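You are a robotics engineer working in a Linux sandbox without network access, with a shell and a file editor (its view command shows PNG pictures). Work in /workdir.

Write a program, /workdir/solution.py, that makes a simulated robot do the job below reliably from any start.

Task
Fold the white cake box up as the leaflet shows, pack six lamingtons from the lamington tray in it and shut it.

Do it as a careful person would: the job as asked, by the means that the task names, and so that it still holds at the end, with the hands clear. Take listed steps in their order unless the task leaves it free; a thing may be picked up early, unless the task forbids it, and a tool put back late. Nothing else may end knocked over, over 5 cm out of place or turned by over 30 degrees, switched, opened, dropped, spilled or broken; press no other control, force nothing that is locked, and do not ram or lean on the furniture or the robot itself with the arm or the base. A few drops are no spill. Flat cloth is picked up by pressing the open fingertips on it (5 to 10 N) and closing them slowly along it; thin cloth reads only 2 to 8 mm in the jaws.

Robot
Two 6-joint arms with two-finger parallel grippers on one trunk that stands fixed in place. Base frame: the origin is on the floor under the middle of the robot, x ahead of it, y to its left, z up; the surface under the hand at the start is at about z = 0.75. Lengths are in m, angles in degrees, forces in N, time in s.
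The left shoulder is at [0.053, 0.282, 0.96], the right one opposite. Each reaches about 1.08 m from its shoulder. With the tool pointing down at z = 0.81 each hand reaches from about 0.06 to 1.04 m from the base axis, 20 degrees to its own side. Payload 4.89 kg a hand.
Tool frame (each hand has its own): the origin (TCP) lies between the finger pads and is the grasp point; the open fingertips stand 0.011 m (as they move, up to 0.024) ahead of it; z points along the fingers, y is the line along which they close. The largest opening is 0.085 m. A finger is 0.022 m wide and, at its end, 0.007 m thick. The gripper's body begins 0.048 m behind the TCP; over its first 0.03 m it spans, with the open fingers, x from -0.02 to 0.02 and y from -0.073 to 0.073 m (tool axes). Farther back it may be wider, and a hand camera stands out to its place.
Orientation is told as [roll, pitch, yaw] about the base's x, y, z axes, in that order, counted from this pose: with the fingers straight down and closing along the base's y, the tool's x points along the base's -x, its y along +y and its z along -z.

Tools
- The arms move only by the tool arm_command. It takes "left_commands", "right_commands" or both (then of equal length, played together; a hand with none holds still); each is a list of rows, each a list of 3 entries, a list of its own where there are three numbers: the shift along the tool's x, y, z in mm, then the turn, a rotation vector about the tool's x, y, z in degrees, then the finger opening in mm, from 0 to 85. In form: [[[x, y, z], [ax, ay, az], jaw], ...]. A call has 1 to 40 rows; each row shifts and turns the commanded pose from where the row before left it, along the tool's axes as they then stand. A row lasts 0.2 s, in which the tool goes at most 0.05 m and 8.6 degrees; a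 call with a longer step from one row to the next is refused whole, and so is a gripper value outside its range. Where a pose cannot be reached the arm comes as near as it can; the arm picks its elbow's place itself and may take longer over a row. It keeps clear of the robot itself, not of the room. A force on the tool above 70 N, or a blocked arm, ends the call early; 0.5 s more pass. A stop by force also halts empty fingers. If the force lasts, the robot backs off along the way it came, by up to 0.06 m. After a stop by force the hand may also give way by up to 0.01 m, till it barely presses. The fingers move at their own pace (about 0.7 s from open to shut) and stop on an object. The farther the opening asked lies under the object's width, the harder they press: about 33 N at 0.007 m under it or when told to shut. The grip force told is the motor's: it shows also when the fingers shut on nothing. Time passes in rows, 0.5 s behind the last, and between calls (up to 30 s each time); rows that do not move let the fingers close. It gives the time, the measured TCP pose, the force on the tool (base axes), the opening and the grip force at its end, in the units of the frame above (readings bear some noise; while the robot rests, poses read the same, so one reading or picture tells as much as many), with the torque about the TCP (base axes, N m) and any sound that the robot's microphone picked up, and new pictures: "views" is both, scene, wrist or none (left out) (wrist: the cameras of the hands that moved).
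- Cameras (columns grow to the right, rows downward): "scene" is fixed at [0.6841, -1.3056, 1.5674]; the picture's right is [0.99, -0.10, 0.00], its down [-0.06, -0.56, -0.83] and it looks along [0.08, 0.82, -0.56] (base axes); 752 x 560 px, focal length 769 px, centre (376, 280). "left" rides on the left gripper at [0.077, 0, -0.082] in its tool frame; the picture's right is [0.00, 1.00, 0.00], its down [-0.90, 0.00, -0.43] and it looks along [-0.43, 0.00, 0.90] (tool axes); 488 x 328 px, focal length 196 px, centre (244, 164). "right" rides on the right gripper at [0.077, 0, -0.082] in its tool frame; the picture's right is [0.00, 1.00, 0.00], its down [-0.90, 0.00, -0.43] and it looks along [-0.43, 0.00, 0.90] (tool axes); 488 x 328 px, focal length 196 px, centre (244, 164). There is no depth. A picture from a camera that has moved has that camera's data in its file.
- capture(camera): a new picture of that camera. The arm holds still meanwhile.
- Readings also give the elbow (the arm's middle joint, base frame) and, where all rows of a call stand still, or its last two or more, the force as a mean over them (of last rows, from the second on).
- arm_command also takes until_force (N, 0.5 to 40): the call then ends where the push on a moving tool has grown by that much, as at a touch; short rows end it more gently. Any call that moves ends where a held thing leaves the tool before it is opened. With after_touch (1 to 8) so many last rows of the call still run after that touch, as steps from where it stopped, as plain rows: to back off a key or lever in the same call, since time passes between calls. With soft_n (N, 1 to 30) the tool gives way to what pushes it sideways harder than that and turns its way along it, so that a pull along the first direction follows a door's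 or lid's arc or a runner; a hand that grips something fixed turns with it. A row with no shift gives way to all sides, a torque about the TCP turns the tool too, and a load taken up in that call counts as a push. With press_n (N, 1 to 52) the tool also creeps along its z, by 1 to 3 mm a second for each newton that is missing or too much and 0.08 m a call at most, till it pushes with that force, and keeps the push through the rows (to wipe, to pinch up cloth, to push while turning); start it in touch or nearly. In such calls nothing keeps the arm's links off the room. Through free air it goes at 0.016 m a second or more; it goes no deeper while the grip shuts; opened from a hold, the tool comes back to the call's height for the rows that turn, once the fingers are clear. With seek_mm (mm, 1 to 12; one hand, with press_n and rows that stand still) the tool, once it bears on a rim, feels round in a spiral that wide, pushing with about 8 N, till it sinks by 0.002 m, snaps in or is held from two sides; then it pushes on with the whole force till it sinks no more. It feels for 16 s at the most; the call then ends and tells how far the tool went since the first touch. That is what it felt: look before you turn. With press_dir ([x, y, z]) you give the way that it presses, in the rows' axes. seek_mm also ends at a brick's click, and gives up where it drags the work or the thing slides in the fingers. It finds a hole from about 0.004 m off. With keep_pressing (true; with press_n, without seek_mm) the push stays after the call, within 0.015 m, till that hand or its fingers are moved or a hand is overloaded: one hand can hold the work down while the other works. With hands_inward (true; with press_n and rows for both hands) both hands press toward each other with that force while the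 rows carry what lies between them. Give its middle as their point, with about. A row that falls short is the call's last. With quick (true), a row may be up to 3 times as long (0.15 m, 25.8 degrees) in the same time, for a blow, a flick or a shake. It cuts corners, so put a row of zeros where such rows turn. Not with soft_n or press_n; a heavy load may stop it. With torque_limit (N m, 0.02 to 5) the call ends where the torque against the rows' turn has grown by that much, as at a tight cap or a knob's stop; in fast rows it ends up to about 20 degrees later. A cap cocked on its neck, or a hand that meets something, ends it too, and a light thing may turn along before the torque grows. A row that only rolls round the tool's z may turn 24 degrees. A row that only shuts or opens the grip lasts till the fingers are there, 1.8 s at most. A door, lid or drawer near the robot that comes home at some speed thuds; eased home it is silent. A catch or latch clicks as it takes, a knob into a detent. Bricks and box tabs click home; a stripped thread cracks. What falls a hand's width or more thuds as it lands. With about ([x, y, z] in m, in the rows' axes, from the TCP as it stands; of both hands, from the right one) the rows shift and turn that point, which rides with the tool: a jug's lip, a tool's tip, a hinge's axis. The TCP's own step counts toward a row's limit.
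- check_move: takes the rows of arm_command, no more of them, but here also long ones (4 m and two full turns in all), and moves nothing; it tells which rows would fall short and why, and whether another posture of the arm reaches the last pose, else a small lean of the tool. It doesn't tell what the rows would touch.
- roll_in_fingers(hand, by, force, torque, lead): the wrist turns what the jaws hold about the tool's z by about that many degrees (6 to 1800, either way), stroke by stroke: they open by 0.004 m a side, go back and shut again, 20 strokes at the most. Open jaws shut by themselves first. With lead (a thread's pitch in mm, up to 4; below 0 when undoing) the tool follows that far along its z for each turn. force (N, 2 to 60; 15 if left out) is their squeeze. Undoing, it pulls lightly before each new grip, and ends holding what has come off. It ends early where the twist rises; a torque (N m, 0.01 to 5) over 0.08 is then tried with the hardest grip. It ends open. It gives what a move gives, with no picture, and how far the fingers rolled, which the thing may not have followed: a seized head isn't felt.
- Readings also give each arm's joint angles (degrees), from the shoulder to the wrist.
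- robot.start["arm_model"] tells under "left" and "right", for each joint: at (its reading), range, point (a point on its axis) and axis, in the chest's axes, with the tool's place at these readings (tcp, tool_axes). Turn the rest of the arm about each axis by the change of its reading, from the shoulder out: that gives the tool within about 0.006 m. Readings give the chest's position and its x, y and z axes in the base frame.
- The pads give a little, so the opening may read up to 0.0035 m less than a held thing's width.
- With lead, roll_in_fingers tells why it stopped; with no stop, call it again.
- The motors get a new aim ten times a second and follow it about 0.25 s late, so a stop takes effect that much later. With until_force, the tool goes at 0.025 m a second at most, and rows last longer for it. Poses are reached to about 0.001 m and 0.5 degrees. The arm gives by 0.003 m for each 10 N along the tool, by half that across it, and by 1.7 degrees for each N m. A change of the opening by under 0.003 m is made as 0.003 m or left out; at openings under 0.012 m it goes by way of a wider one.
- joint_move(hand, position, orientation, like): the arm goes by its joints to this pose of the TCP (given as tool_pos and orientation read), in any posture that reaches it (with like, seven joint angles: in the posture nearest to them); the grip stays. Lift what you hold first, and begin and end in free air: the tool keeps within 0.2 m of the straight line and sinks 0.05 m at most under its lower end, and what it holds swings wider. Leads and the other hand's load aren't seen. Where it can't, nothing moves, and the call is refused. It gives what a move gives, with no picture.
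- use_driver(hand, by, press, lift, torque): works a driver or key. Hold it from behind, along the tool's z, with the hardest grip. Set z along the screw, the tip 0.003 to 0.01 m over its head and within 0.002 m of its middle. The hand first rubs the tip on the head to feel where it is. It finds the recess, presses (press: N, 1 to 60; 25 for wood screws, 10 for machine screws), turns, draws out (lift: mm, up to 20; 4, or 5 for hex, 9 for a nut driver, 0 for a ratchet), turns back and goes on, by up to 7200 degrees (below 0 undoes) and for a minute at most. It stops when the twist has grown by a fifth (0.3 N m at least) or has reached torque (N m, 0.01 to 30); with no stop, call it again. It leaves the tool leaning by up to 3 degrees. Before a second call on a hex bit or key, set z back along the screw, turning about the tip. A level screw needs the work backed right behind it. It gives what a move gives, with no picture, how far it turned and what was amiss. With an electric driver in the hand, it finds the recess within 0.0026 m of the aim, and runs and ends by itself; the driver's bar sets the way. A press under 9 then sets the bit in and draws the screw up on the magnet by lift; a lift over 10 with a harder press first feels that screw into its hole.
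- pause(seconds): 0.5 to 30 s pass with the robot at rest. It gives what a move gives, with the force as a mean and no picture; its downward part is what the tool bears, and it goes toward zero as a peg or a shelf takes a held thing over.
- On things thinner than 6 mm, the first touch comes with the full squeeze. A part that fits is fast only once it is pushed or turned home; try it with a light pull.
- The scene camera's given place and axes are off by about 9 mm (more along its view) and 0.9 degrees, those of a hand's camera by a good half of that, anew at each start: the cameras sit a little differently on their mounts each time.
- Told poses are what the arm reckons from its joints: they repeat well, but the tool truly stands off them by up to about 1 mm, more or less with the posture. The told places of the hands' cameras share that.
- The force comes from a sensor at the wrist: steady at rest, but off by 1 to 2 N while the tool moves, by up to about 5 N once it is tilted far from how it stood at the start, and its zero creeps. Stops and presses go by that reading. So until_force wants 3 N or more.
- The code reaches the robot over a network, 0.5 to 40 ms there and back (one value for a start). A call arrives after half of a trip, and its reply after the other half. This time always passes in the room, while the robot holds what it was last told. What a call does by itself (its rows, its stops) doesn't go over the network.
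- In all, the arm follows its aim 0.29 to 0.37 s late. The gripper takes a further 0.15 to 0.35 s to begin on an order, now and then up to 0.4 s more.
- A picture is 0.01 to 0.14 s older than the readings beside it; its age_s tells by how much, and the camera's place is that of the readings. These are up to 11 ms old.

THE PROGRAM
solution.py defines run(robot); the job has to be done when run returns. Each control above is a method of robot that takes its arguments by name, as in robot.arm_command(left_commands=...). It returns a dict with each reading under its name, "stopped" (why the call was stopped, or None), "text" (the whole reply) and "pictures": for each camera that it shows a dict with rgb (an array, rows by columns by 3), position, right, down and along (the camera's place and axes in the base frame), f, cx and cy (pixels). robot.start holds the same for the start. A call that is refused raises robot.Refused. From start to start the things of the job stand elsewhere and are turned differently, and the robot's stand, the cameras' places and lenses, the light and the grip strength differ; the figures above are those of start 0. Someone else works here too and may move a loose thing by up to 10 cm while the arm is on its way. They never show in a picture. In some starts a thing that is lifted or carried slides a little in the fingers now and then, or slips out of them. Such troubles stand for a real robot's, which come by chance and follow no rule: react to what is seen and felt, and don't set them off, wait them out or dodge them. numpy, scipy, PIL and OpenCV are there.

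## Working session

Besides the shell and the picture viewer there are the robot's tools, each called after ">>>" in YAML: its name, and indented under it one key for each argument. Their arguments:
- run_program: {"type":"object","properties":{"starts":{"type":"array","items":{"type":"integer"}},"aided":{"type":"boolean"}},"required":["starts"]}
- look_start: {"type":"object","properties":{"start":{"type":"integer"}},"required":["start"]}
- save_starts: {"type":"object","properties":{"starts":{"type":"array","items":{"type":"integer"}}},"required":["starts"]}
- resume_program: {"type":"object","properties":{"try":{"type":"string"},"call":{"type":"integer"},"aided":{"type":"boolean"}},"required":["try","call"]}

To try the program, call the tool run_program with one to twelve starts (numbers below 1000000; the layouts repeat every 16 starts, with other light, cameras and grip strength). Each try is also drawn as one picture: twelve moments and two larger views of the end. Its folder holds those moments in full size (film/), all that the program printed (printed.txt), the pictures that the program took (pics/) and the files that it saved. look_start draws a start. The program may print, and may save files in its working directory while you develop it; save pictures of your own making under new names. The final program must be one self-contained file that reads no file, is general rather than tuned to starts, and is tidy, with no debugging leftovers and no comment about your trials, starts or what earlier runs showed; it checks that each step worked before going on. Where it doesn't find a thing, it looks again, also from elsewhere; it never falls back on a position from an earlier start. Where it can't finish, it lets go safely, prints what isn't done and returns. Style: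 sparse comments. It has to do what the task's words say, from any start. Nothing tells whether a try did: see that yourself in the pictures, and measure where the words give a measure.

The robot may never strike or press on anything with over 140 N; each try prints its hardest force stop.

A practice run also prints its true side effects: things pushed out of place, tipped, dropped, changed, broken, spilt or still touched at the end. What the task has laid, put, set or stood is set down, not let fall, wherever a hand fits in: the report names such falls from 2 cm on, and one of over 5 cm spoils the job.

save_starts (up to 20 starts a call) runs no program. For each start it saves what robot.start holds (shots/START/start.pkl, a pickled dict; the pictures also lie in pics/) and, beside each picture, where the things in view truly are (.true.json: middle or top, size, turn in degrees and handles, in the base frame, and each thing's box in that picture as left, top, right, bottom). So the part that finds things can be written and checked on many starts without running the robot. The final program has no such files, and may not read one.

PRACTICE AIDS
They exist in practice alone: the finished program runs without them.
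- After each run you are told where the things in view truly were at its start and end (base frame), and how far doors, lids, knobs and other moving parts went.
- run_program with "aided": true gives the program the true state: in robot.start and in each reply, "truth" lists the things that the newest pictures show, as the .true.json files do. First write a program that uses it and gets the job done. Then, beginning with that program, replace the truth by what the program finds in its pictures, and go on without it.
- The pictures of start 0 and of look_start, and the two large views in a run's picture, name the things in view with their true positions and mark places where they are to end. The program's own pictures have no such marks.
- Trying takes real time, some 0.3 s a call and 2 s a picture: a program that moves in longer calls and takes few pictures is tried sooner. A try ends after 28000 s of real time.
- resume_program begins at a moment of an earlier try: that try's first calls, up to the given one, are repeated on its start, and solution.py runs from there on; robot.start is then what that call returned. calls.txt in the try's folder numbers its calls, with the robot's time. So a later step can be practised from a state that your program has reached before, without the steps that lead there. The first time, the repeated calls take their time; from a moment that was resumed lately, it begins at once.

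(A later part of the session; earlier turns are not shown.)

View /workdir/tmp/m.png

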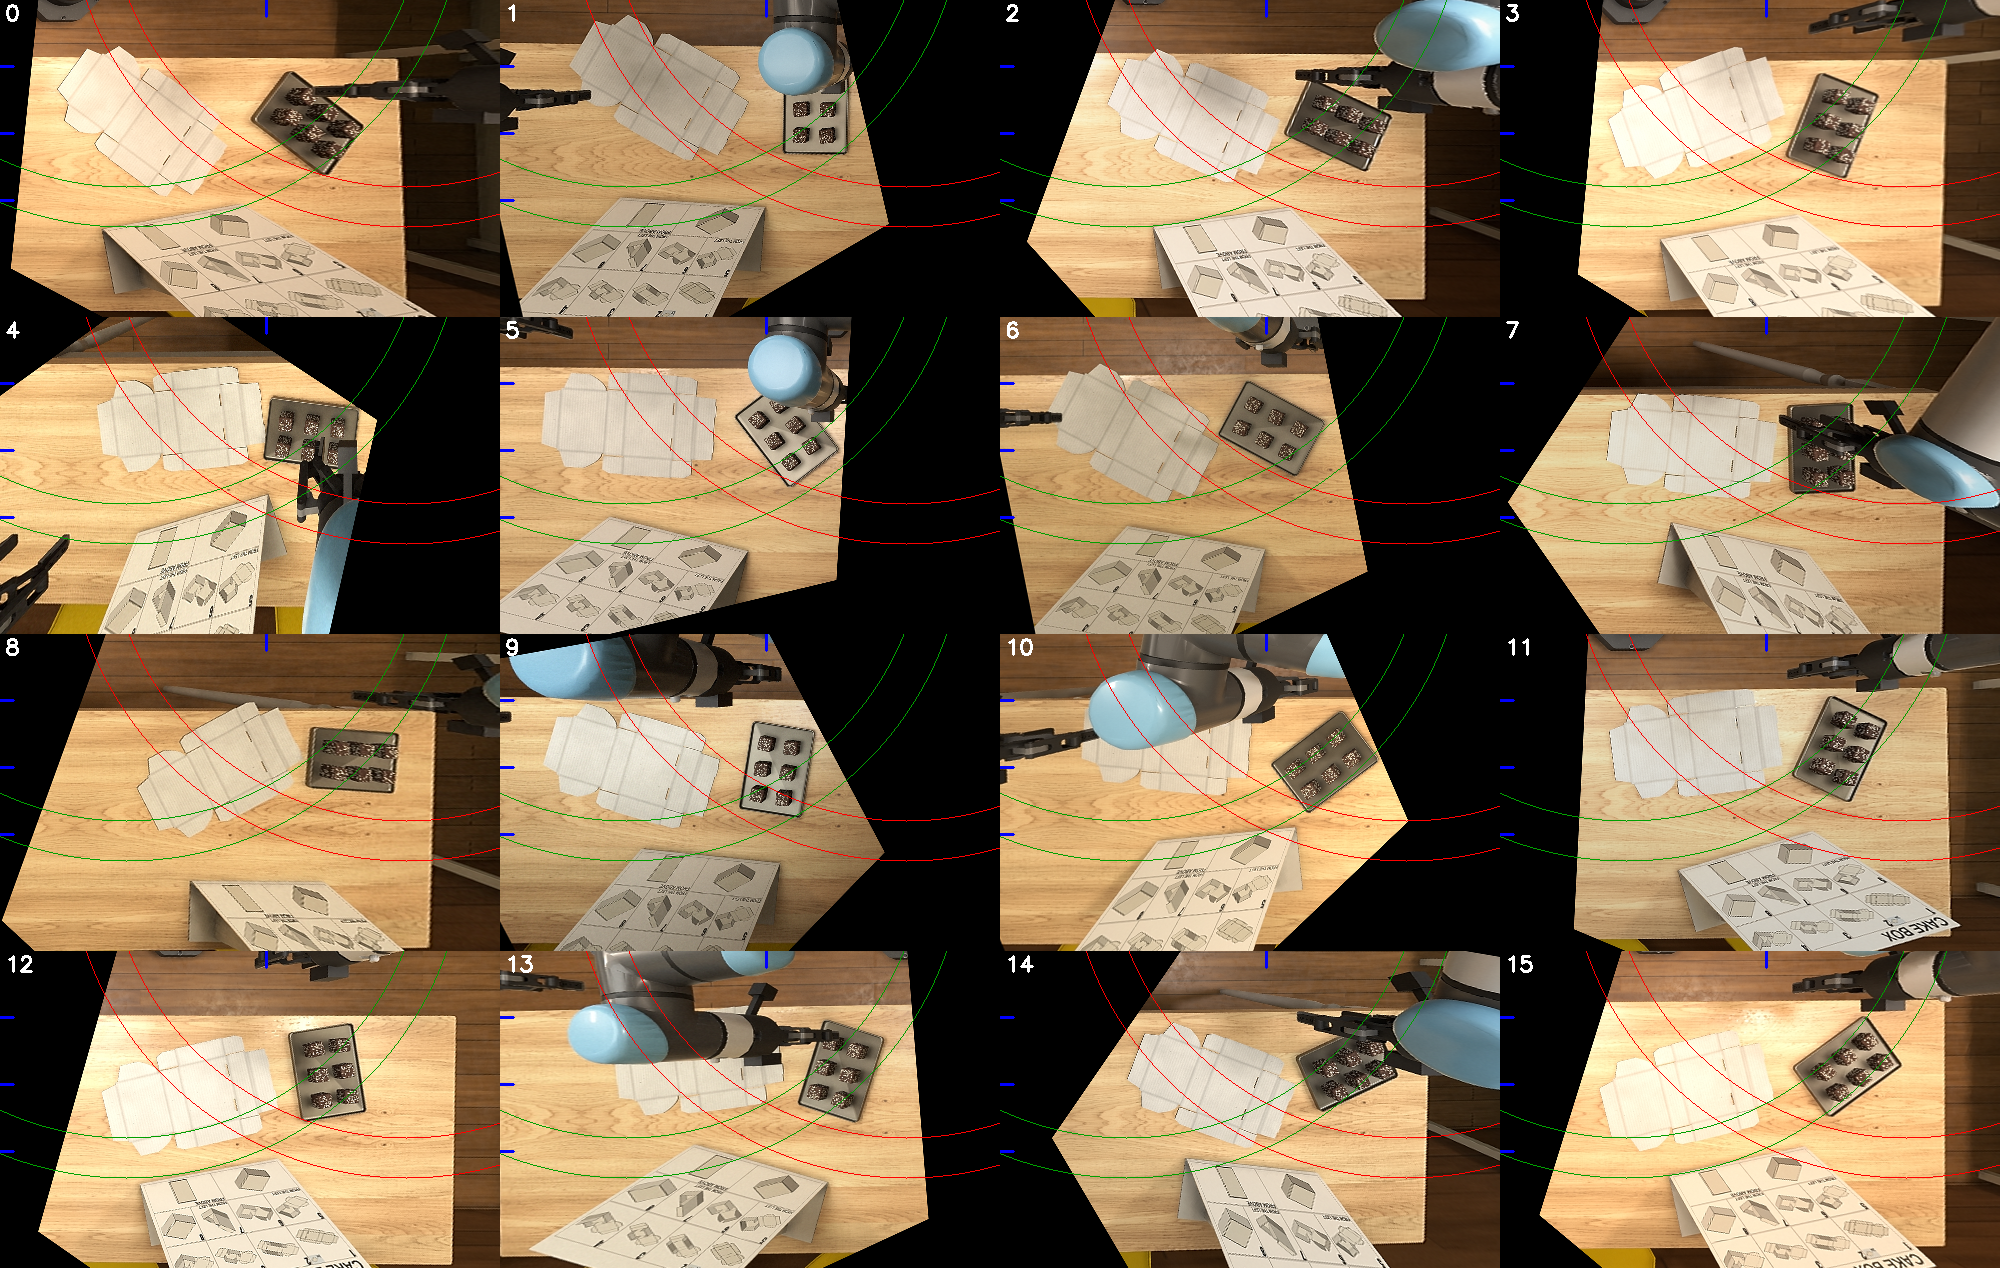

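```bash
cd /workdir
cat > dev/core.py <<'EOF'
import numpy as np
import cv2
from scipy.spatial.transform import Rotation as Rot

HANDS = ('left', 'right')
DOWN = np.diag([-1.0, 1.0, -1.0])
X, Y, Z = np.eye(3)
HALF = 1.5
TIP_X, TIP_Y = 11.0, 4.7


def rot(axis, deg):
    axis = np.asarray(axis, float)
    return Rot.from_rotvec(axis / np.linalg.norm(axis) * np.radians(deg)).as_matrix()


def heading(deg):
    return np.array([np.cos(np.radians(deg)), np.sin(np.radians(deg)), 0.0])


def attitude(camera=90.0, lean=0.0, toward=0.0):
    """Fingers down with the camera at one heading, then the wrist leant toward another."""
    x = heading(camera)
    return rot(heading(toward + 90), lean) @ np.column_stack([x, np.cross(-Z, x), -Z])


def finger_length(jaw):
    return np.interp(jaw, [0, 10, 20, 30, 40, 50, 60, 70, 85], [24.0, 24.5, 24.3, 23.6, 22.5, 21.1, 19.2, 16.6, 11.2])


def sweep(start, end, step):
    return np.linspace(start, end, int(np.ceil(abs(end - start) / step)) + 1)[1:]


class Frame:
    """A level frame on the table. All lengths are in mm."""

    def __init__(self, x, y, z, yaw):
        self.origin, self.yaw, self.R = np.array([x, y, z], float), yaw, rot(Z, yaw)

    def out(self, p):
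        return self.origin + np.asarray(p, float) @ self.R.T

    def into(self, p):
        return (np.asarray(p, float) - self.origin) @ self.R

    def pose(self, p, R, jaw=0.0, x=0.0, y=0.0):
        """The tool pose that puts the point (x, y) of the fingertips' plane at p."""
        R = self.R @ R
        return self.out(p) - R @ [x, y, finger_length(jaw)], R, jaw


class Arms:
    def __init__(self, robot):
        self.robot, self.last = robot, robot.start
        self.aim = {h: self.measured(h) + (min(85.0, self.opening(h)),) for h in HANDS}

    def measured(self, hand):
        turn = Rot.from_euler('xyz', self.last[hand + '_orientation'], degrees=True)
        return np.array(self.last[hand + '_tool_pos']) * 1000, turn.as_matrix() @ DOWN

    def opening(self, hand):
        return self.last[hand + '_opening'] * 1000

    def force(self, hand):
        return np.array(self.last[hand + '_contact_force'])

    def tip(self, hand):
        p, R = self.measured(hand)
        return p + R[:, 2] * finger_length(self.opening(hand))

    def resync(self, hand):
        self.aim[hand] = self.measured(hand) + (self.aim[hand][2],)

    def shifted(self, hand, by, jaw=None):
        p, R, j = self.aim[hand]
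        return p + by, R, j if jaw is None else jaw

    def rows(self, hand, way, step, turn):
        p, R, _ = self.aim[hand]
        rows = []
        for q, Q, jaw in way:
            spin = Rot.from_matrix(R.T @ Q).as_rotvec(degrees=True)
            n = max(1, int(np.ceil(max(np.linalg.norm(q - p) / step, np.linalg.norm(spin) / turn) - 1e-6)))
            for _ in range(n):
                rows.append([(R.T @ (q - p) / n).tolist(), (spin / n).tolist(), float(jaw)])
                R = R @ Rot.from_rotvec(spin / n, degrees=True).as_matrix()
            p = q
        return rows

    def go(self, step=45.0, turn=8.4, left=None, right=None, **options):
        ways = {h: w for h, w in zip(HANDS, (left, right)) if w}
        rows = {h: self.rows(h, w, step, turn) for h, w in ways.items()}
        n = max(map(len, rows.values()))
        for h, r in rows.items():
            r += [[[0, 0, 0], [0, 0, 0], r[-1][2]]] * (n - len(r))
            self.aim[h] = ways[h][-1]
        for i in range(0, n, 40):
            self.last = self.robot.arm_command(**{h + '_commands': r[i:i + 40] for h, r in rows.items()}, **options)
            self.note(ways, options)
            if self.last['stopped']:
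                break
        if self.last['stopped'] or 'press_n' in options:
            for h in ways:
                self.resync(h)
        return not self.last['stopped']

    def note(self, ways, options):
        pass

    def move(self, hand, way, **options):
        return self.go(**{hand: way}, **options)

    def wait(self, seconds):
        self.last = self.robot.pause(seconds=seconds)

    def touch(self, hand, by, force=3.0):
        return not self.move(hand, [self.shifted(hand, by)], step=2.0, until_force=force)

    def bear_down(self, hand, force, way=None, **options):
        down = self.aim[hand][1].T @ -Z
        return self.move(hand, way or [self.aim[hand]] * 3, press_n=force, press_dir=down.tolist(), keep_pressing=True, **options)

    def lift_off(self, hand, height=25.0):
        self.move(hand, [self.shifted(hand, Z * height)], step=15.0)
        self.resync(hand)


class Crease:
    """A flap's hinge, seen at one place along it; `out` is the heading of the flat flap."""

    def __init__(self, u, v, out, width):
        self.at, self.out, self.width = np.array([u, v, HALF]), heading(out), width

    def point(self, angle, radius):
        """A point on the flap's outer face."""
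        c, s = np.cos(np.radians(angle)), np.sin(np.radians(angle))
        return self.at + self.out * (radius * c + HALF * s) + Z * (radius * s - HALF * c)


class Job:
    def __init__(self, arms, box):
        self.arms, self.box = arms, box

    def over(self, hand, p, R, jaw=0.0, height=110.0):
        """A way up, across and down to a fingertip place in the box's frame."""
        now, goal = self.arms.aim[hand], self.box.pose(p, R, jaw)
        level = max(self.box.origin[2] + height + 24, goal[0][2])
        up = self.arms.shifted(hand, Z * max(0.0, level - now[0][2]))
        return [up, (np.r_[goal[0][:2], level], goal[1], jaw), goal]

    def hold(self, hand, u, v, R, force=30.0):
        a = self.arms
        a.move(hand, self.over(hand, [u, v, 12], R))
        a.touch(hand, -Z * 16)
        a.bear_down(hand, force)

    def finger(self, crease, p, R):
        """The pose with the shut fingers' edge that faces the crease at p."""
        return self.box.pose(p, R, x=-TIP_X * np.sign(R[:, 0] @ crease.out))

    def prise(self, hand, crease, R, angle, push=14.0):
        """Press on a flat flap's edge and carry it up by friction."""
        a, w = self.arms, crease.width
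        out = self.box.R @ crease.out
        a.move(hand, self.over(hand, crease.point(0, w + 6 + TIP_X) + Z * 5, R))
        a.touch(hand, -Z * 7)
        floor = Z * (self.box.into(a.tip(hand))[2] + 0.3)
        a.move(hand, [self.finger(crease, crease.point(0, w + 5) + floor, R)])
        zero, radius = a.force(hand) @ out, w - push / 3
        for _ in range(4):
            a.move(hand, [self.finger(crease, crease.point(0, radius) + floor, R)], step=3.0)
            missing = push - (a.force(hand) @ out - zero)
            self.log('load', hand)
            if abs(missing) < 0.2 * push:
                break
            radius -= missing / 3
        edge = (self.box.into(a.tip(hand)) - crease.at) @ crease.out - TIP_X
        crease.at = crease.at + crease.out * (edge - w)
        radius -= edge - w
        a.move(hand, [self.finger(crease, crease.point(t, radius) + floor, R) for t in sweep(0, angle, 220 / w)])
        self.log('prised', hand)
        away = self.box.R @ (crease.point(angle, 1) - crease.point(angle, 0))
        a.move(hand, [a.shifted(hand, away * 8), a.shifted(hand, away * 8 + out * 10)], step=5.0)

    def push_point(self, crease, angle, lap=10.0):
        if angle <= 90:
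            return crease.point(angle, crease.width) - Z * lap
        return crease.point(angle, crease.width - lap)

    def fold(self, hand, crease, R, angle, dwell, R_end=None):
        a = self.arms
        self.prise(hand, crease, R, 48)
        way = [crease.point(0, crease.width + 6) + Z * 30, crease.point(0, crease.width + 6) + Z * 6]
        way += [self.push_point(crease, t) for t in sweep(15, angle, 6)]
        a.move(hand, [self.finger(crease, p, R) for p in way], step=15.0)
        self.log('folded', hand)
        a.wait(dwell)
        self.log('held', hand, True)
        back = [self.push_point(crease, t) for t in sweep(angle, 0.55 * angle - 8, 12)]
        a.move(hand, [self.finger(crease, p, R) for p in back + [back[-1] + crease.out * 10 + Z * 5]])
        self.log('rest', hand, True)

    def log(self, *a):
        pass
EOF
cat > dev/dbg.py <<'EOF'

np.set_printoptions(suppress=True, precision=1, linewidth=200)
def truth(robot, cams=('scene', 'left', 'right')):
    T = {}
    for c in cams:
        for t in robot.capture(camera=c).get('truth', []):
            if t['name'].startswith('white'): T[t['name'][15:]] = t
    return T
def angles(T):
    sh = lambda k: ''.join(w[0] for w in k.split())
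    return ' '.join(f"{sh(k)}={t['now']:.0f}" for k, t in sorted(T.items()) if 'now' in t and abs(t['now']) >= 0.5)
def true_box(robot):
    T = truth(robot)
    b = T['']
    print('BOX', b['centre'], b['yaw'], b['tilt'], angles(T))
    return Frame(b['centre'][0] * 1000, b['centre'][1] * 1000, 750, b['yaw'] - 90)
def _note(self, ways, options):
    r = self.last
    if r['stopped'] and 'as much as was asked' not in r['stopped']: print('STOP', r['stopped'][:200])
    for l in r['text'].split('\n'):
        if ':' not in l or l.split(':')[0] not in KNOWN:
            if 'as much as was asked' not in l and 'joints allow' not in l: print('  TXT', l[:200])
KNOWN = {'time_s', 'chest position', 'chest axes'} | {h + k for h in HANDS for k in ('_tool_pos', '_orientation', '_contact_force', '_torque', '_opening', '_gripper_force', '_joint angles', '_elbow')}
Arms.note = _note
_go = Arms.go
def go(self, *a, **k):
    ok = _go(self, *a, **k)
    for h in HANDS:
        if k.get(h):
            e = self.measured(h)[0] - self.aim[h][0]
            if np.linalg.norm(e) > 7: print('MISS', h, e, self.force(h))
    return ok
Arms.go = go
def _log(self, tag, hand=None, look=False):
    a = self.arms
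    o = f"{a.last['time_s']:.0f}s {tag}"
    for h in ([hand] if hand else HANDS):
        o += f" {h[0]} {self.box.into(a.tip(h))} F{self.box.R.T @ a.force(h)}" + (f" j{a.opening(h):.1f}" if a.opening(h) > .5 else '')
    if look: o += ' ' + angles(truth(a.robot))
    print(o)
Job.log = _log
EOF
cat > dev/mk.sh <<'EOF'
#!/bin/sh
cd /workdir; cat dev/core.py dev/dbg.py dev/$1.py > solution.py; python3 -m py_compile solution.py
EOF
chmod +x dev/mk.sh
cat > dev/x1.py <<'EOF'
def run(robot):
    a = Arms(robot)
    j = Job(a, true_box(robot))
    # drag test
    R = attitude(90)
    a.move('right', j.over('right', [0, 0, 8], R, 85))
    a.touch('right', -Z * 12)
    a.bear_down('right', 8)
    j.log('pressed', 'right')
    goal = Frame(705, -200, 750, 90)
    z = j.box.into(a.tip('right'))[2]
    a.bear_down('right', 8, [goal.pose([0, 0, z], R, 85)], step=8.0)
    j.log('dragged', 'right')
    a.lift_off('right')
    j.box = true_box(robot)
    a.move('right', j.over('right', [-20, -168, 100], R))
    j.hold('left', 35, 0, attitude(90, 30, 10))
    j.log('hold')
    j.fold('right', Crease(-20, -96.5, -90, 55), R, 136, 7)
    true_box(robot)
    j.fold('right', Crease(-20, 96.5, 90, 55), R, 136, 7)
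    true_box(robot)
EOF
dev/mk.sh x1
```

```text
(no output)
```

>>> run_program:
  starts: [11]
  aided: true

```text
start 11: the program ran to its end; ended at 71 s after 52 calls; force stops 0; side effects: cake box is still touched; picture: runs/013_start11/film.png
truly, at the start (base frame, m): white cake box middle [0.712, -0.152, 0.751], turned -173.0 degrees; lamington middle [0.648, 0.213, 0.769], turned -121.0 degrees; white cake box inside top [0.712, -0.154, 0.753], turned -173.0 degrees; lamington middle [0.681, 0.281, 0.769], turned -113.0 degrees; lamington middle [0.818, 0.215, 0.769], turned -110.0 degrees; lamington middle [0.749, 0.248, 0.769], turned -118.0 degrees; lamington middle [0.785, 0.147, 0.769], turned -119.0 degrees; lamington middle [0.716, 0.18, 0.769], turned -112.0 degrees; white cake box right side middle [0.588, -0.167, 0.751], turned to 0.0 degrees (shut 90.0, open 0.0); white cake box right back ear middle [0.6, -0.266, 0.751], turned to 0.0 degrees (shut 90.0, open 0.0); white cake box right front ear middle [0.577, -0.067, 0.751], turned to -0.0 degrees (shut 90.0, open 0.0); white cake box back wall middle [0.723, -0.253, 0.751], turned to -0.0 degrees (shut 90.0, open 0.0); white cake box front wall middle [0.7, -0.051, 0.751], turned to -0.0 degrees (shut 90.0, open 0.0); white cake box right lid wing middle [0.623, -0.365, 0.751], turned to 0.0 degrees (shut 90.0, open 0.0); white cake box wall top middle [0.697, -0.021, 0.751], turned to -0.0 degrees (shut 90.0, open 0.0); white cake box inner wall middle [0.693, 0.01, 0.751], turned to -0.0 degrees (shut 90.0, open 0.0)
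truly, at the end (base frame, m): white cake box middle [0.71, -0.191, 0.751], turned -177.0 degrees; white cake box inside top [0.71, -0.193, 0.753], turned -177.0 degrees; lamington middle [0.818, 0.215, 0.769], turned -110.0 degrees; lamington middle [0.749, 0.248, 0.769], turned -118.0 degrees; lamington middle [0.785, 0.147, 0.769], turned -119.0 degrees; lamington middle [0.716, 0.18, 0.769], turned -112.0 degrees; white cake box front wall middle [0.704, -0.09, 0.752], turned to 0.1 degrees (shut 90.0, open 0.0); white cake box right side middle [0.586, -0.199, 0.752], turned to 0.1 degrees (shut 90.0, open 0.0); white cake box wall top middle [0.703, -0.059, 0.752], turned to -0.0 degrees (shut 90.0, open 0.0); white cake box right back ear middle [0.592, -0.298, 0.752], turned to 0.0 degrees (shut 90.0, open 0.0); white cake box inner wall middle [0.701, -0.029, 0.752], turned to -0.0 degrees (shut 90.0, open 0.0); white cake box right front ear middle [0.581, -0.099, 0.752], turned to 0.0 degrees (shut 90.0, open 0.0); white cake box left side middle [0.834, -0.184, 0.756], turned to 8.4 degrees (shut 90.0, open 0.0); white cake box left front ear middle [0.828, -0.085, 0.756], turned to 0.0 degrees (shut 90.0, open 0.0); white cake box back wall middle [0.716, -0.293, 0.751], turned to 0.0 degrees (shut 90.0, open 0.0); white cake box left back ear middle [0.839, -0.284, 0.756], turned to 0.0 degrees (shut 90.0, open 0.0)
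truly, parts that move: white cake box right side turns from 90 (shut) to 0 (open) degrees: 0 at the start, 0 to 0.1 on the way, 0.1 at the end; white cake box right back ear turns from 90 (shut) to 0 (open) degrees: 0 at the start, 0 to 0 on the way, 0 at the end; white cake box right front ear turns from 90 (shut) to 0 (open) degrees: -0 at the start, -0 to -0 on the way, 0 at the end; white cake box back wall turns from 90 (shut) to 0 (open) degrees: -0 at the start, -0 to -0 on the way, 0 at the end; white cake box front wall turns from 90 (shut) to 0 (open) degrees: -0 at the start, -0 to 0.1 on the way, 0.1 at the end; white cake box right lid wing turns from 90 (shut) to 0 (open) degrees: 0 at the start, 0 to 0 on the way, 0 at the end; white cake box wall top turns from 90 (shut) to 0 (open) degrees: -0 at the start, -0 to -0 on the way, -0 at the end; white cake box inner wall turns from 90 (shut) to 0 (open) degrees: -0 at the start, -0 to -0 on the way, -0 at the end
BOX [0.712, -0.152, 0.751] -173.0 0 
  TXT left_mean force: [-0.26, 0.16, 0.09]
  TXT right_mean force: [-1.76, -0.6, 6.81]
  TXT right_still pressing with: 8
5s pressed r [ 0.4 -0.3  2.3] F[-0.6  2.6  9. ] j85.5
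  TXT right_still pressing with: 8
7s dragged r [-46.   11.6   2.3] F[ 3.6 -0.5  8.1] j86.1
BOX [0.707, -0.192, 0.752] -177.0 0 
  TXT left_mean force: [-4.18, 2.12, 17.99]
  TXT left_still pressing with: 30
  TXT right_mean force: [0.19, 0.48, 0.26]
17s hold l [34.8 -0.1  4.2] F[ 3.4  5.5 26.3] r [ -20.6 -168.1   99.7] F[ 0.3 -0.5  0.2]
  TXT left_still pressing with: 30
  TXT left_still pressing with: 30
  TXT left_still pressing with: 30
  TXT left_still pressing with: 30
24s load r [ -20.7 -162.6    1.3] F[  1.2 -13.2  -0.3]
  TXT left_still pressing with: 30
27s prised r [ -20.  -142.8   38. ] F[ 0.6 -0.5 -0.4]
  TXT left_still pressing with: 30
  TXT left_still pressing with: 30
34s folded r [-20.8 -77.   34. ] F[ 0.7 -0.6  0.1]
41s held r [-20.7 -77.1  34. ] F[ 0.6 -0.5  0.4] ls=8
  TXT left_still pressing with: 30
44s rest r [ -20.5 -140.9   46.9] F[-0.1  0.3 -0.6] ls=8
BOX [0.708, -0.192, 0.751] -177.0 0 ls=8
  TXT left_still pressing with: 30
  TXT left_still pressing with: 30
  TXT left_still pressing with: 30
  TXT left_still pressing with: 30
51s load r [-21.1 161.1   0.2] F[0.1 8.4 3. ]
  TXT left_still pressing with: 30
52s load r [-21.  160.1   0.2] F[-1.7 11.7  4.8]
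  TXT left_still pressing with: 30
54s prised r [-20.1 140.7  38.3] F[ 0.2 -0.   0.1]
  TXT left_still pressing with: 30
  TXT left_still pressing with: 30
62s folded r [-20.7  74.3  33.5] F[0.7 0.1 0.6]
69s held r [-20.7  74.2  33.7] F[0.7 0.1 0.3] ls=8
  TXT left_still pressing with: 30
71s rest r [-19.9 138.7  46.2] F[ 0.5 -0.6  0. ] ls=8
BOX [0.71, -0.191, 0.751] -177.0 0 ls=8
```

```bash
cd /workdir; sed -i "s/'_joint angles', '_elbow')/'_joint angles', '_elbow', '_mean force', '_still pressing with')/" dev/dbg.py
cat > dev/x1.py <<'EOF'
def prise2(self, hand, crease, R, angle, push, dstep, rows):
    a, w = self.arms, crease.width
    out = self.box.R @ crease.out
    a.move(hand, self.over(hand, crease.point(0, w + 6 + TIP_X) + Z * 5, R))
    a.touch(hand, -Z * 7)
    floor = Z * (self.box.into(a.tip(hand))[2] + 0.3)
    a.move(hand, [self.finger(crease, crease.point(0, w + 5) + floor, R)])
    zero, radius = a.force(hand), w - push / 3
    for _ in range(4):
        a.move(hand, [self.finger(crease, crease.point(0, radius) + floor, R)], step=3.0)
        missing = push - (a.force(hand) - zero) @ out
        self.log('load')
        if abs(missing) < 0.15 * push:
            break
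        radius -= missing / 3
    edge = (self.box.into(a.tip(hand)) - crease.at) @ crease.out - TIP_X
    crease.at = crease.at + crease.out * (edge - w)
    radius -= edge - w
    ts = sweep(0, angle, dstep)
    for i in range(0, len(ts), rows):
        a.move(hand, [self.finger(crease, crease.point(t, radius) + floor, R) for t in ts[i:i + rows]])
        p = self.box.into(a.tip(hand)) - crease.at
        s, z = p @ crease.out - TIP_X, p[2]
        F = a.force(hand) - zero; Fs, Fz = F @ out, F[2]
        t = np.arctan2(z, s)
        print(f"  t {np.degrees(t) + 1.56:.1f} r {np.hypot(s, z):.1f} Frad {Fs * np.cos(t) + Fz * np.sin(t):.1f} Ftan {Fs * np.sin(t) - Fz * np.cos(t):.1f}", angles(truth(a.robot, ('right',))))
        if Fs < 1: break
    a.move(hand, [a.shifted(hand, out * 15 + Z * 5)], step=5.0)

def run(robot):
    a = Arms(robot)
    j = Job(a, true_box(robot))
    R = attitude(90)
    a.move('right', j.over('right', [0, 0, 8], R, 85))
    a.touch('right', -Z * 12)
    a.bear_down('right', 8)
    goal = Frame(735, -160, 750, 97)
    z = j.box.into(a.tip('right'))[2]
    a.bear_down('right', 8, [goal.pose([0, 0, z], R, 85)], step=8.0)
    a.lift_off('right')
    j.box = true_box(robot)
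    a.move('right', j.over('right', [-20, -168, 100], R))
    j.hold('left', 35, 0, attitude(90, 30, 10))
    prise2(j, 'right', Crease(-20, -96.5, -90, 55), R, 40, 14, 4, 1)
    prise2(j, 'right', Crease(-20, 96.5, 90, 55), R, 40, 14, 2, 1)
EOF
dev/mk.sh x1
```

```text
(no output)
```

>>> run_program:
  starts: [11]
  aided: true

```text
start 11: the program ran to its end; ended at 52 s after 67 calls; force stops 0; side effects: cake box is still touched; picture: runs/014_start11/film.png
truly, at the start (base frame, m): white cake box middle [0.712, -0.152, 0.751], turned -173.0 degrees; lamington middle [0.648, 0.213, 0.769], turned -121.0 degrees; white cake box inside top [0.712, -0.154, 0.753], turned -173.0 degrees; lamington middle [0.681, 0.281, 0.769], turned -113.0 degrees; lamington middle [0.818, 0.215, 0.769], turned -110.0 degrees; lamington middle [0.749, 0.248, 0.769], turned -118.0 degrees; lamington middle [0.785, 0.147, 0.769], turned -119.0 degrees; lamington middle [0.716, 0.18, 0.769], turned -112.0 degrees; white cake box right side middle [0.588, -0.167, 0.751], turned to 0.0 degrees (shut 90.0, open 0.0); white cake box right back ear middle [0.6, -0.266, 0.751], turned to 0.0 degrees (shut 90.0, open 0.0); white cake box right front ear middle [0.577, -0.067, 0.751], turned to -0.0 degrees (shut 90.0, open 0.0); white cake box back wall middle [0.723, -0.253, 0.751], turned to -0.0 degrees (shut 90.0, open 0.0); white cake box front wall middle [0.7, -0.051, 0.751], turned to -0.0 degrees (shut 90.0, open 0.0); white cake box right lid wing middle [0.623, -0.365, 0.751], turned to 0.0 degrees (shut 90.0, open 0.0); white cake box wall top middle [0.697, -0.021, 0.751], turned to -0.0 degrees (shut 90.0, open 0.0); white cake box inner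 wall middle [0.693, 0.01, 0.751], turned to -0.0 degrees (shut 90.0, open 0.0)
truly, at the end (base frame, m): white cake box middle [0.735, -0.158, 0.751], turned -173.0 degrees; lamington middle [0.648, 0.213, 0.769], turned -121.0 degrees; white cake box inside top [0.735, -0.159, 0.753], turned -173.0 degrees; lamington middle [0.681, 0.281, 0.769], turned -113.0 degrees; lamington middle [0.818, 0.215, 0.769], turned -110.0 degrees; lamington middle [0.749, 0.248, 0.769], turned -118.0 degrees; lamington middle [0.785, 0.147, 0.769], turned -119.0 degrees; lamington middle [0.716, 0.18, 0.769], turned -112.0 degrees; white cake box front wall middle [0.723, -0.057, 0.752], turned to 0.0 degrees (shut 90.0, open 0.0); white cake box right side middle [0.612, -0.172, 0.752], turned to 0.1 degrees (shut 90.0, open 0.0); white cake box wall top middle [0.719, -0.026, 0.752], turned to -0.0 degrees (shut 90.0, open 0.0); white cake box right back ear middle [0.623, -0.272, 0.752], turned to 0.0 degrees (shut 90.0, open 0.0); white cake box inner wall middle [0.716, 0.004, 0.752], turned to -0.0 degrees (shut 90.0, open 0.0); white cake box left side middle [0.857, -0.143, 0.758], turned to 14.3 degrees (shut 90.0, open 0.0); white cake box right front ear middle [0.6, -0.073, 0.752], turned to 0.0 degrees (shut 90.0, open 0.0); white cake box left front ear middle [0.846, -0.044, 0.758], turned to 0.0 degrees (shut 90.0, open 0.0)
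truly, parts that move: white cake box right side turns from 90 (shut) to 0 (open) degrees: 0 at the start, 0 to 14.3 on the way, 0.1 at the end; white cake box right back ear turns from 90 (shut) to 0 (open) degrees: 0 at the start, 0 to 0 on the way, 0 at the end; white cake box right front ear turns from 90 (shut) to 0 (open) degrees: -0 at the start, -0 to -0 on the way, 0 at the end; white cake box back wall turns from 90 (shut) to 0 (open) degrees: -0 at the start, -0 to -0 on the way, 0 at the end; white cake box front wall turns from 90 (shut) to 0 (open) degrees: -0 at the start, -0 to -0 on the way, 0 at the end; white cake box right lid wing turns from 90 (shut) to 0 (open) degrees: 0 at the start, 0 to 0 on the way, 0 at the end; white cake box wall top turns from 90 (shut) to 0 (open) degrees: -0 at the start, -0 to -0 on the way, -0 at the end; white cake box inner wall turns from 90 (shut) to 0 (open) degrees: -0 at the start, -0 to -0 on the way, -0 at the end
BOX [0.712, -0.152, 0.751] -173.0 0 
BOX [0.732, -0.158, 0.752] -174.0 0 
23s load l [34.6 -0.2  3.9] F[ 3.2  6.7 30.7] r [ -20.7 -162.3    0.2] F[  1.5 -12.3   1.1]
  t 2.9 r 54.9 Frad 12.6 Ftan 3.9 ls=3
  t 6.6 r 54.7 Frad 12.2 Ftan 5.7 ls=6
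  t 10.7 r 54.6 Frad 12.4 Ftan 5.8 ls=10
  t 13.7 r 54.6 Frad 13.4 Ftan 7.2 ls=14
  t 17.9 r 54.6 Frad 12.2 Ftan 7.7 ls=18
  t 22.5 r 54.5 Frad 11.5 Ftan 7.4 ls=22
  t 26.7 r 54.6 Frad 11.0 Ftan 7.2 ls=26
  t 30.4 r 54.6 Frad 10.7 Ftan 7.2 ls=30
  t 34.1 r 54.5 Frad 10.1 Ftan 7.1 ls=34
  t 38.6 r 54.6 Frad 8.8 Ftan 6.9 ls=38
40s load l [34.7 -1.3  4.1] F[ 2.4  3.8 29.3] r [-20.2 161.2   0.4] F[-0.2  9.   2.8]
41s load l [34.7 -1.8  4.1] F[ 2.8  2.  29.4] r [-20.5 160.1   0.3] F[-1.9 10.9  4. ]
42s load l [34.8 -2.   3.9] F[ 2.3  1.2 28.9] r [-20.5 159.9   0.4] F[-2.1 12.9  5.2]
  t 0.5 r 54.9 Frad 12.3 Ftan -0.4 ls=14
  t 2.6 r 54.7 Frad 11.8 Ftan 1.1 ls=14 rs=2
  t 4.6 r 54.6 Frad 9.8 Ftan 1.7 ls=14 rs=4
  t 6.2 r 54.7 Frad 9.5 Ftan 1.7 ls=14 rs=6
  t 7.8 r 54.3 Frad 9.1 Ftan 2.0 ls=14 rs=7
  t 9.5 r 54.2 Frad 8.5 Ftan 3.2 ls=14 rs=9
  t 11.3 r 54.3 Frad 8.5 Ftan 3.4 ls=14 rs=11
  t 13.1 r 54.2 Frad 10.9 Ftan 4.2 ls=14 rs=13
  t 14.9 r 54.0 Frad 10.8 Ftan 4.5 ls=14 rs=14
  t 20.3 r 50.6 Frad 0.1 Ftan 0.9 ls=14
```

```bash
cd /workdir; python3 - <<'EOF'
s=open('dev/core.py').read()
i=s.index('class Crease:'); k=s.index('class Job:')
s=s[:i]+'''class Crease:
    """A flap's hinge, seen at one place along it; `out` is the heading of the flat flap."""

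    def __init__(self, u, v, out, width):
        self.at, self.heading, self.out, self.width = np.array([u, v, HALF]), out, heading(out), width

    def point(self, angle, radius):
        """A point on the flap's outer face."""
        c, s = np.cos(np.radians(angle)), np.sin(np.radians(angle))
        return self.at + self.out * (radius * c + HALF * s) + Z * (radius * s - HALF * c)

    def push_point(self, angle, lap=10.0):
        """Where a fingertip's edge stands when it holds the flap at that angle."""
        if angle <= 90:
            return self.point(angle, self.width) - Z * lap
        return self.point(angle, self.width - lap)


class Pusher:
    """Two slightly parted fingers, side by side along a flap's edge."""
    JAW = 20.0
    REACH = JAW / 2 + TIP_Y

    def __init__(self, box, crease, camera, toward):
        self.box, self.crease, self.camera, self.toward = box, crease, camera, toward

    def pose(self, p, finger, lean=0.0, swing=0.0):
        """Finger +1 is the one the wrist leans over; a positive swing draws it back from the flap."""
        out, along, R = self.crease.out, heading(self.toward), attitude(self.camera)
        x, y = -TIP_X * np.sign(R[:, 0] @ out), finger * self.REACH * np.sign(R[:, 1] @ along)
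        R = rot(np.cross(along, out), swing) @ attitude(self.camera, lean, self.toward)
        return self.box.pose(p + along * finger * self.REACH, R, self.JAW, x, y)


'''+s[k:]
i=s.index('    def over(self'); k=s.index('    def log(self')
s=s[:i]+'''    def over(self, hand, goal, height=110.0):
        """A way up, across and down to a pose."""
        level = max(self.box.origin[2] + height + 24, goal[0][2])
        up = self.arms.shifted(hand, Z * max(0.0, level - self.arms.aim[hand][0][2]))
        return [up, (np.r_[goal[0][:2], level], goal[1], goal[2]), goal]

    def hold(self, hand, u, v, R, force=35.0):
        a = self.arms
        a.move(hand, self.over(hand, self.box.pose([u, v, 12], R)))
        a.touch(hand, -Z * 16)
        a.bear_down(hand, force)

    def prise(self, hand, tool, angle, push=13.0):
        """Lift a flat flap: one finger raises its edge by friction, then the other takes it from lower down."""
        a, crease = self.arms, tool.crease
        w, out = crease.width, self.box.R @ crease.out
        a.move(hand, self.over(hand, tool.pose(crease.point(0, w + 6) + Z * 5, -1, 0, 6)))
        zero = a.force(hand)
        a.touch(hand, -Z * 7)
        floor = Z * (np.clip(self.box.into(a.tip(hand))[2], -1.5, 1.5) + 0.3)
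        give = push / 3
        for _ in range(4):
            a.move(hand, [tool.pose(crease.point(0, w - give) + floor, -1, 0, 6)], step=4.0)
            missing = push - (a.force(hand) - zero) @ out
            self.log('load', hand)
            if abs(missing) < 0.2 * push:
                break
            give += missing / 3
        sprung = (a.measured(hand)[0] - a.aim[hand][0]) @ out
        crease.at = crease.at + crease.out * (sprung - give) + floor
        rise, lean = 7.0, np.degrees(np.arcsin(6.5 / (2 * tool.REACH)))
        first = np.degrees(rise / w)
        way = [tool.pose(crease.point(first * k, w - sprung), -1, lean * k, 6) for k in (1 / 3, 2 / 3, 1)]
        way += [tool.pose(crease.point(first, w - sprung), -1, lean, 0)]
        for t in np.r_[first, sweep(first, angle, 270 / w)]:
            give = sprung * np.interp(t, [20, 50], [1, 0.15])
            lap = np.interp(t, [60, 90], [6.5, 10])
            way.append(tool.pose(crease.push_point(t, lap) - crease.out * give * (t < 90), 1, lean, -4))
        a.move(hand, way)
        self.log('folded', hand)
        return lean

    def fold(self, hand, crease, camera, toward, angle, dwell):
        a, tool = self.arms, Pusher(self.box, crease, camera, toward)
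        lean = self.prise(hand, tool, angle)
        a.wait(dwell)
        self.log('held', hand, True)
        back = [crease.push_point(t) for t in sweep(angle, 0.55 * angle - 8, 15)]
        a.move(hand, [tool.pose(p, 1, lean, -4) for p in back + [back[-1] + crease.out * 10 + Z * 5]])
        self.log('rest', hand, True)

'''+s[k:]
open('dev/core.py','w').write(s)
EOF
cat > dev/x1.py <<'EOF'
def run(robot):
    a = Arms(robot)
    j = Job(a, true_box(robot))
    R = attitude(90)
    a.move('right', j.over('right', j.box.pose([0, 0, 8], R, 85)))
    a.touch('right', -Z * 12)
    a.bear_down('right', 8)
    goal = Frame(715, -200, 750, 87)
    z = j.box.into(a.tip('right'))[2]
    a.bear_down('right', 8, [goal.pose([0, 0, z], R, 85)], step=5.0)
    a.lift_off('right')
    j.box = true_box(robot)
    a.move('right', j.over('right', j.box.pose([-20, -168, 100], R)))
    j.hold('left', 35, 0, attitude(90, 30, 10))
    j.fold('right', Crease(-15, -96.5, -90, 55), 90, 180, 136, 7)
    true_box(robot)
    j.fold('right', Crease(-15, 96.5, 90, 55), 90, 180, 136, 7)
    true_box(robot)
EOF
dev/mk.sh x1
```

```text
(no output)
```

>>> run_program:
  starts: [11]
  aided: true

```text
start 11: the program ran to its end; ended at 62 s after 45 calls; force stops 0; side effects: cake box is still touched; picture: runs/015_start11/film.png
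truly, at the start (base frame, m): white cake box middle [0.712, -0.152, 0.751], turned -173.0 degrees; lamington middle [0.648, 0.213, 0.769], turned -121.0 degrees; white cake box inside top [0.712, -0.154, 0.753], turned -173.0 degrees; lamington middle [0.681, 0.281, 0.769], turned -113.0 degrees; lamington middle [0.818, 0.215, 0.769], turned -110.0 degrees; lamington middle [0.749, 0.248, 0.769], turned -118.0 degrees; lamington middle [0.785, 0.147, 0.769], turned -119.0 degrees; lamington middle [0.716, 0.18, 0.769], turned -112.0 degrees; white cake box right side middle [0.588, -0.167, 0.751], turned to 0.0 degrees (shut 90.0, open 0.0); white cake box right back ear middle [0.6, -0.266, 0.751], turned to 0.0 degrees (shut 90.0, open 0.0); white cake box right front ear middle [0.577, -0.067, 0.751], turned to -0.0 degrees (shut 90.0, open 0.0); white cake box back wall middle [0.723, -0.253, 0.751], turned to -0.0 degrees (shut 90.0, open 0.0); white cake box front wall middle [0.7, -0.051, 0.751], turned to -0.0 degrees (shut 90.0, open 0.0); white cake box right lid wing middle [0.623, -0.365, 0.751], turned to 0.0 degrees (shut 90.0, open 0.0); white cake box wall top middle [0.697, -0.021, 0.751], turned to -0.0 degrees (shut 90.0, open 0.0); white cake box inner wall middle [0.693, 0.01, 0.751], turned to -0.0 degrees (shut 90.0, open 0.0)
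truly, at the end (base frame, m): white cake box middle [0.718, -0.191, 0.751], turned -179.0 degrees; white cake box inside top [0.718, -0.193, 0.753], turned -179.0 degrees; lamington middle [0.818, 0.215, 0.769], turned -110.0 degrees; lamington middle [0.749, 0.248, 0.769], turned -118.0 degrees; lamington middle [0.785, 0.147, 0.769], turned -119.0 degrees; lamington middle [0.716, 0.18, 0.769], turned -112.0 degrees; white cake box front wall middle [0.716, -0.089, 0.752], turned to 0.0 degrees (shut 90.0, open 0.0); white cake box right side middle [0.616, -0.193, 0.779], turned to 78.8 degrees (shut 90.0, open 0.0); white cake box wall top middle [0.715, -0.058, 0.752], turned to -0.0 degrees (shut 90.0, open 0.0); white cake box right back ear middle [0.618, -0.293, 0.778], turned to -0.4 degrees (shut 90.0, open 0.0); white cake box right front ear middle [0.614, -0.093, 0.778], turned to -0.4 degrees (shut 90.0, open 0.0); white cake box left side middle [0.82, -0.189, 0.779], turned to 79.1 degrees (shut 90.0, open 0.0); white cake box left front ear middle [0.818, -0.089, 0.778], turned to -1.2 degrees (shut 90.0, open 0.0); white cake box inner wall middle [0.715, -0.028, 0.752], turned to -0.0 degrees (shut 90.0, open 0.0); white cake box back wall middle [0.72, -0.293, 0.751], turned to 0.0 degrees (shut 90.0, open 0.0); white cake box left back ear middle [0.822, -0.289, 0.778], turned to -1.2 degrees (shut 90.0, open 0.0)
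truly, parts that move: white cake box right side turns from 90 (shut) to 0 (open) degrees: 0 at the start, 0 to 134.4 on the way, 78.8 at the end; white cake box right back ear turns from 90 (shut) to 0 (open) degrees: 0 at the start, -0.4 to 0 on the way, -0.4 at the end; white cake box right front ear turns from 90 (shut) to 0 (open) degrees: -0 at the start, -0.4 to -0 on the way, -0.4 at the end; white cake box back wall turns from 90 (shut) to 0 (open) degrees: -0 at the start, -0 to -0 on the way, 0 at the end; white cake box front wall turns from 90 (shut) to 0 (open) degrees: -0 at the start, -0 to -0 on the way, 0 at the end; white cake box right lid wing turns from 90 (shut) to 0 (open) degrees: 0 at the start, 0 to 0 on the way, 0 at the end; white cake box wall top turns from 90 (shut) to 0 (open) degrees: -0 at the start, -0 to -0 on the way, -0 at the end; white cake box inner wall turns from 90 (shut) to 0 (open) degrees: -0 at the start, -0 to -0 on the way, -0 at the end
BOX [0.712, -0.152, 0.751] -173.0 0 
BOX [0.716, -0.19, 0.752] -179.0 0 
23s load r [ -14.1 -163.6    1.4] F[  1.1 -14.7  -0.2] j19.6
30s folded r [-16.1 -76.8  37.9] F[ 0.9 -4.6  1.7] j19.6
38s held r [-16.2 -76.5  37.8] F[ 0.3 -4.1  1.8] j19.6 lbe=-1 lfe=-1 ls=135
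40s rest r [ -16.  -140.4   49.5] F[-0.5 -0.5 -1. ] j20.0 lbe=-1 lfe=-1 ls=79
BOX [0.716, -0.191, 0.751] -179.0 0 lbe=-1 lfe=-1 ls=79
46s load r [-13.4 163.    1.2] F[ 0.2 11.9  5.2] j19.6
53s folded r [-16.2  75.8  37.6] F[0.2 1.7 2.2] j19.6
60s held r [-16.3  75.6  37.4] F[0.1 1.1 2.5] j19.6 lbe=-1 lfe=-1 ls=79 rs=134
62s rest r [-16.1 139.9  49.2] F[-0.3 -1.1 -0.5] j20.0 lbe=-1 lfe=-1 ls=79 rs=79
BOX [0.718, -0.191, 0.751] -179.0 0 lbe=-1 lfe=-1 ls=79 rs=79
```

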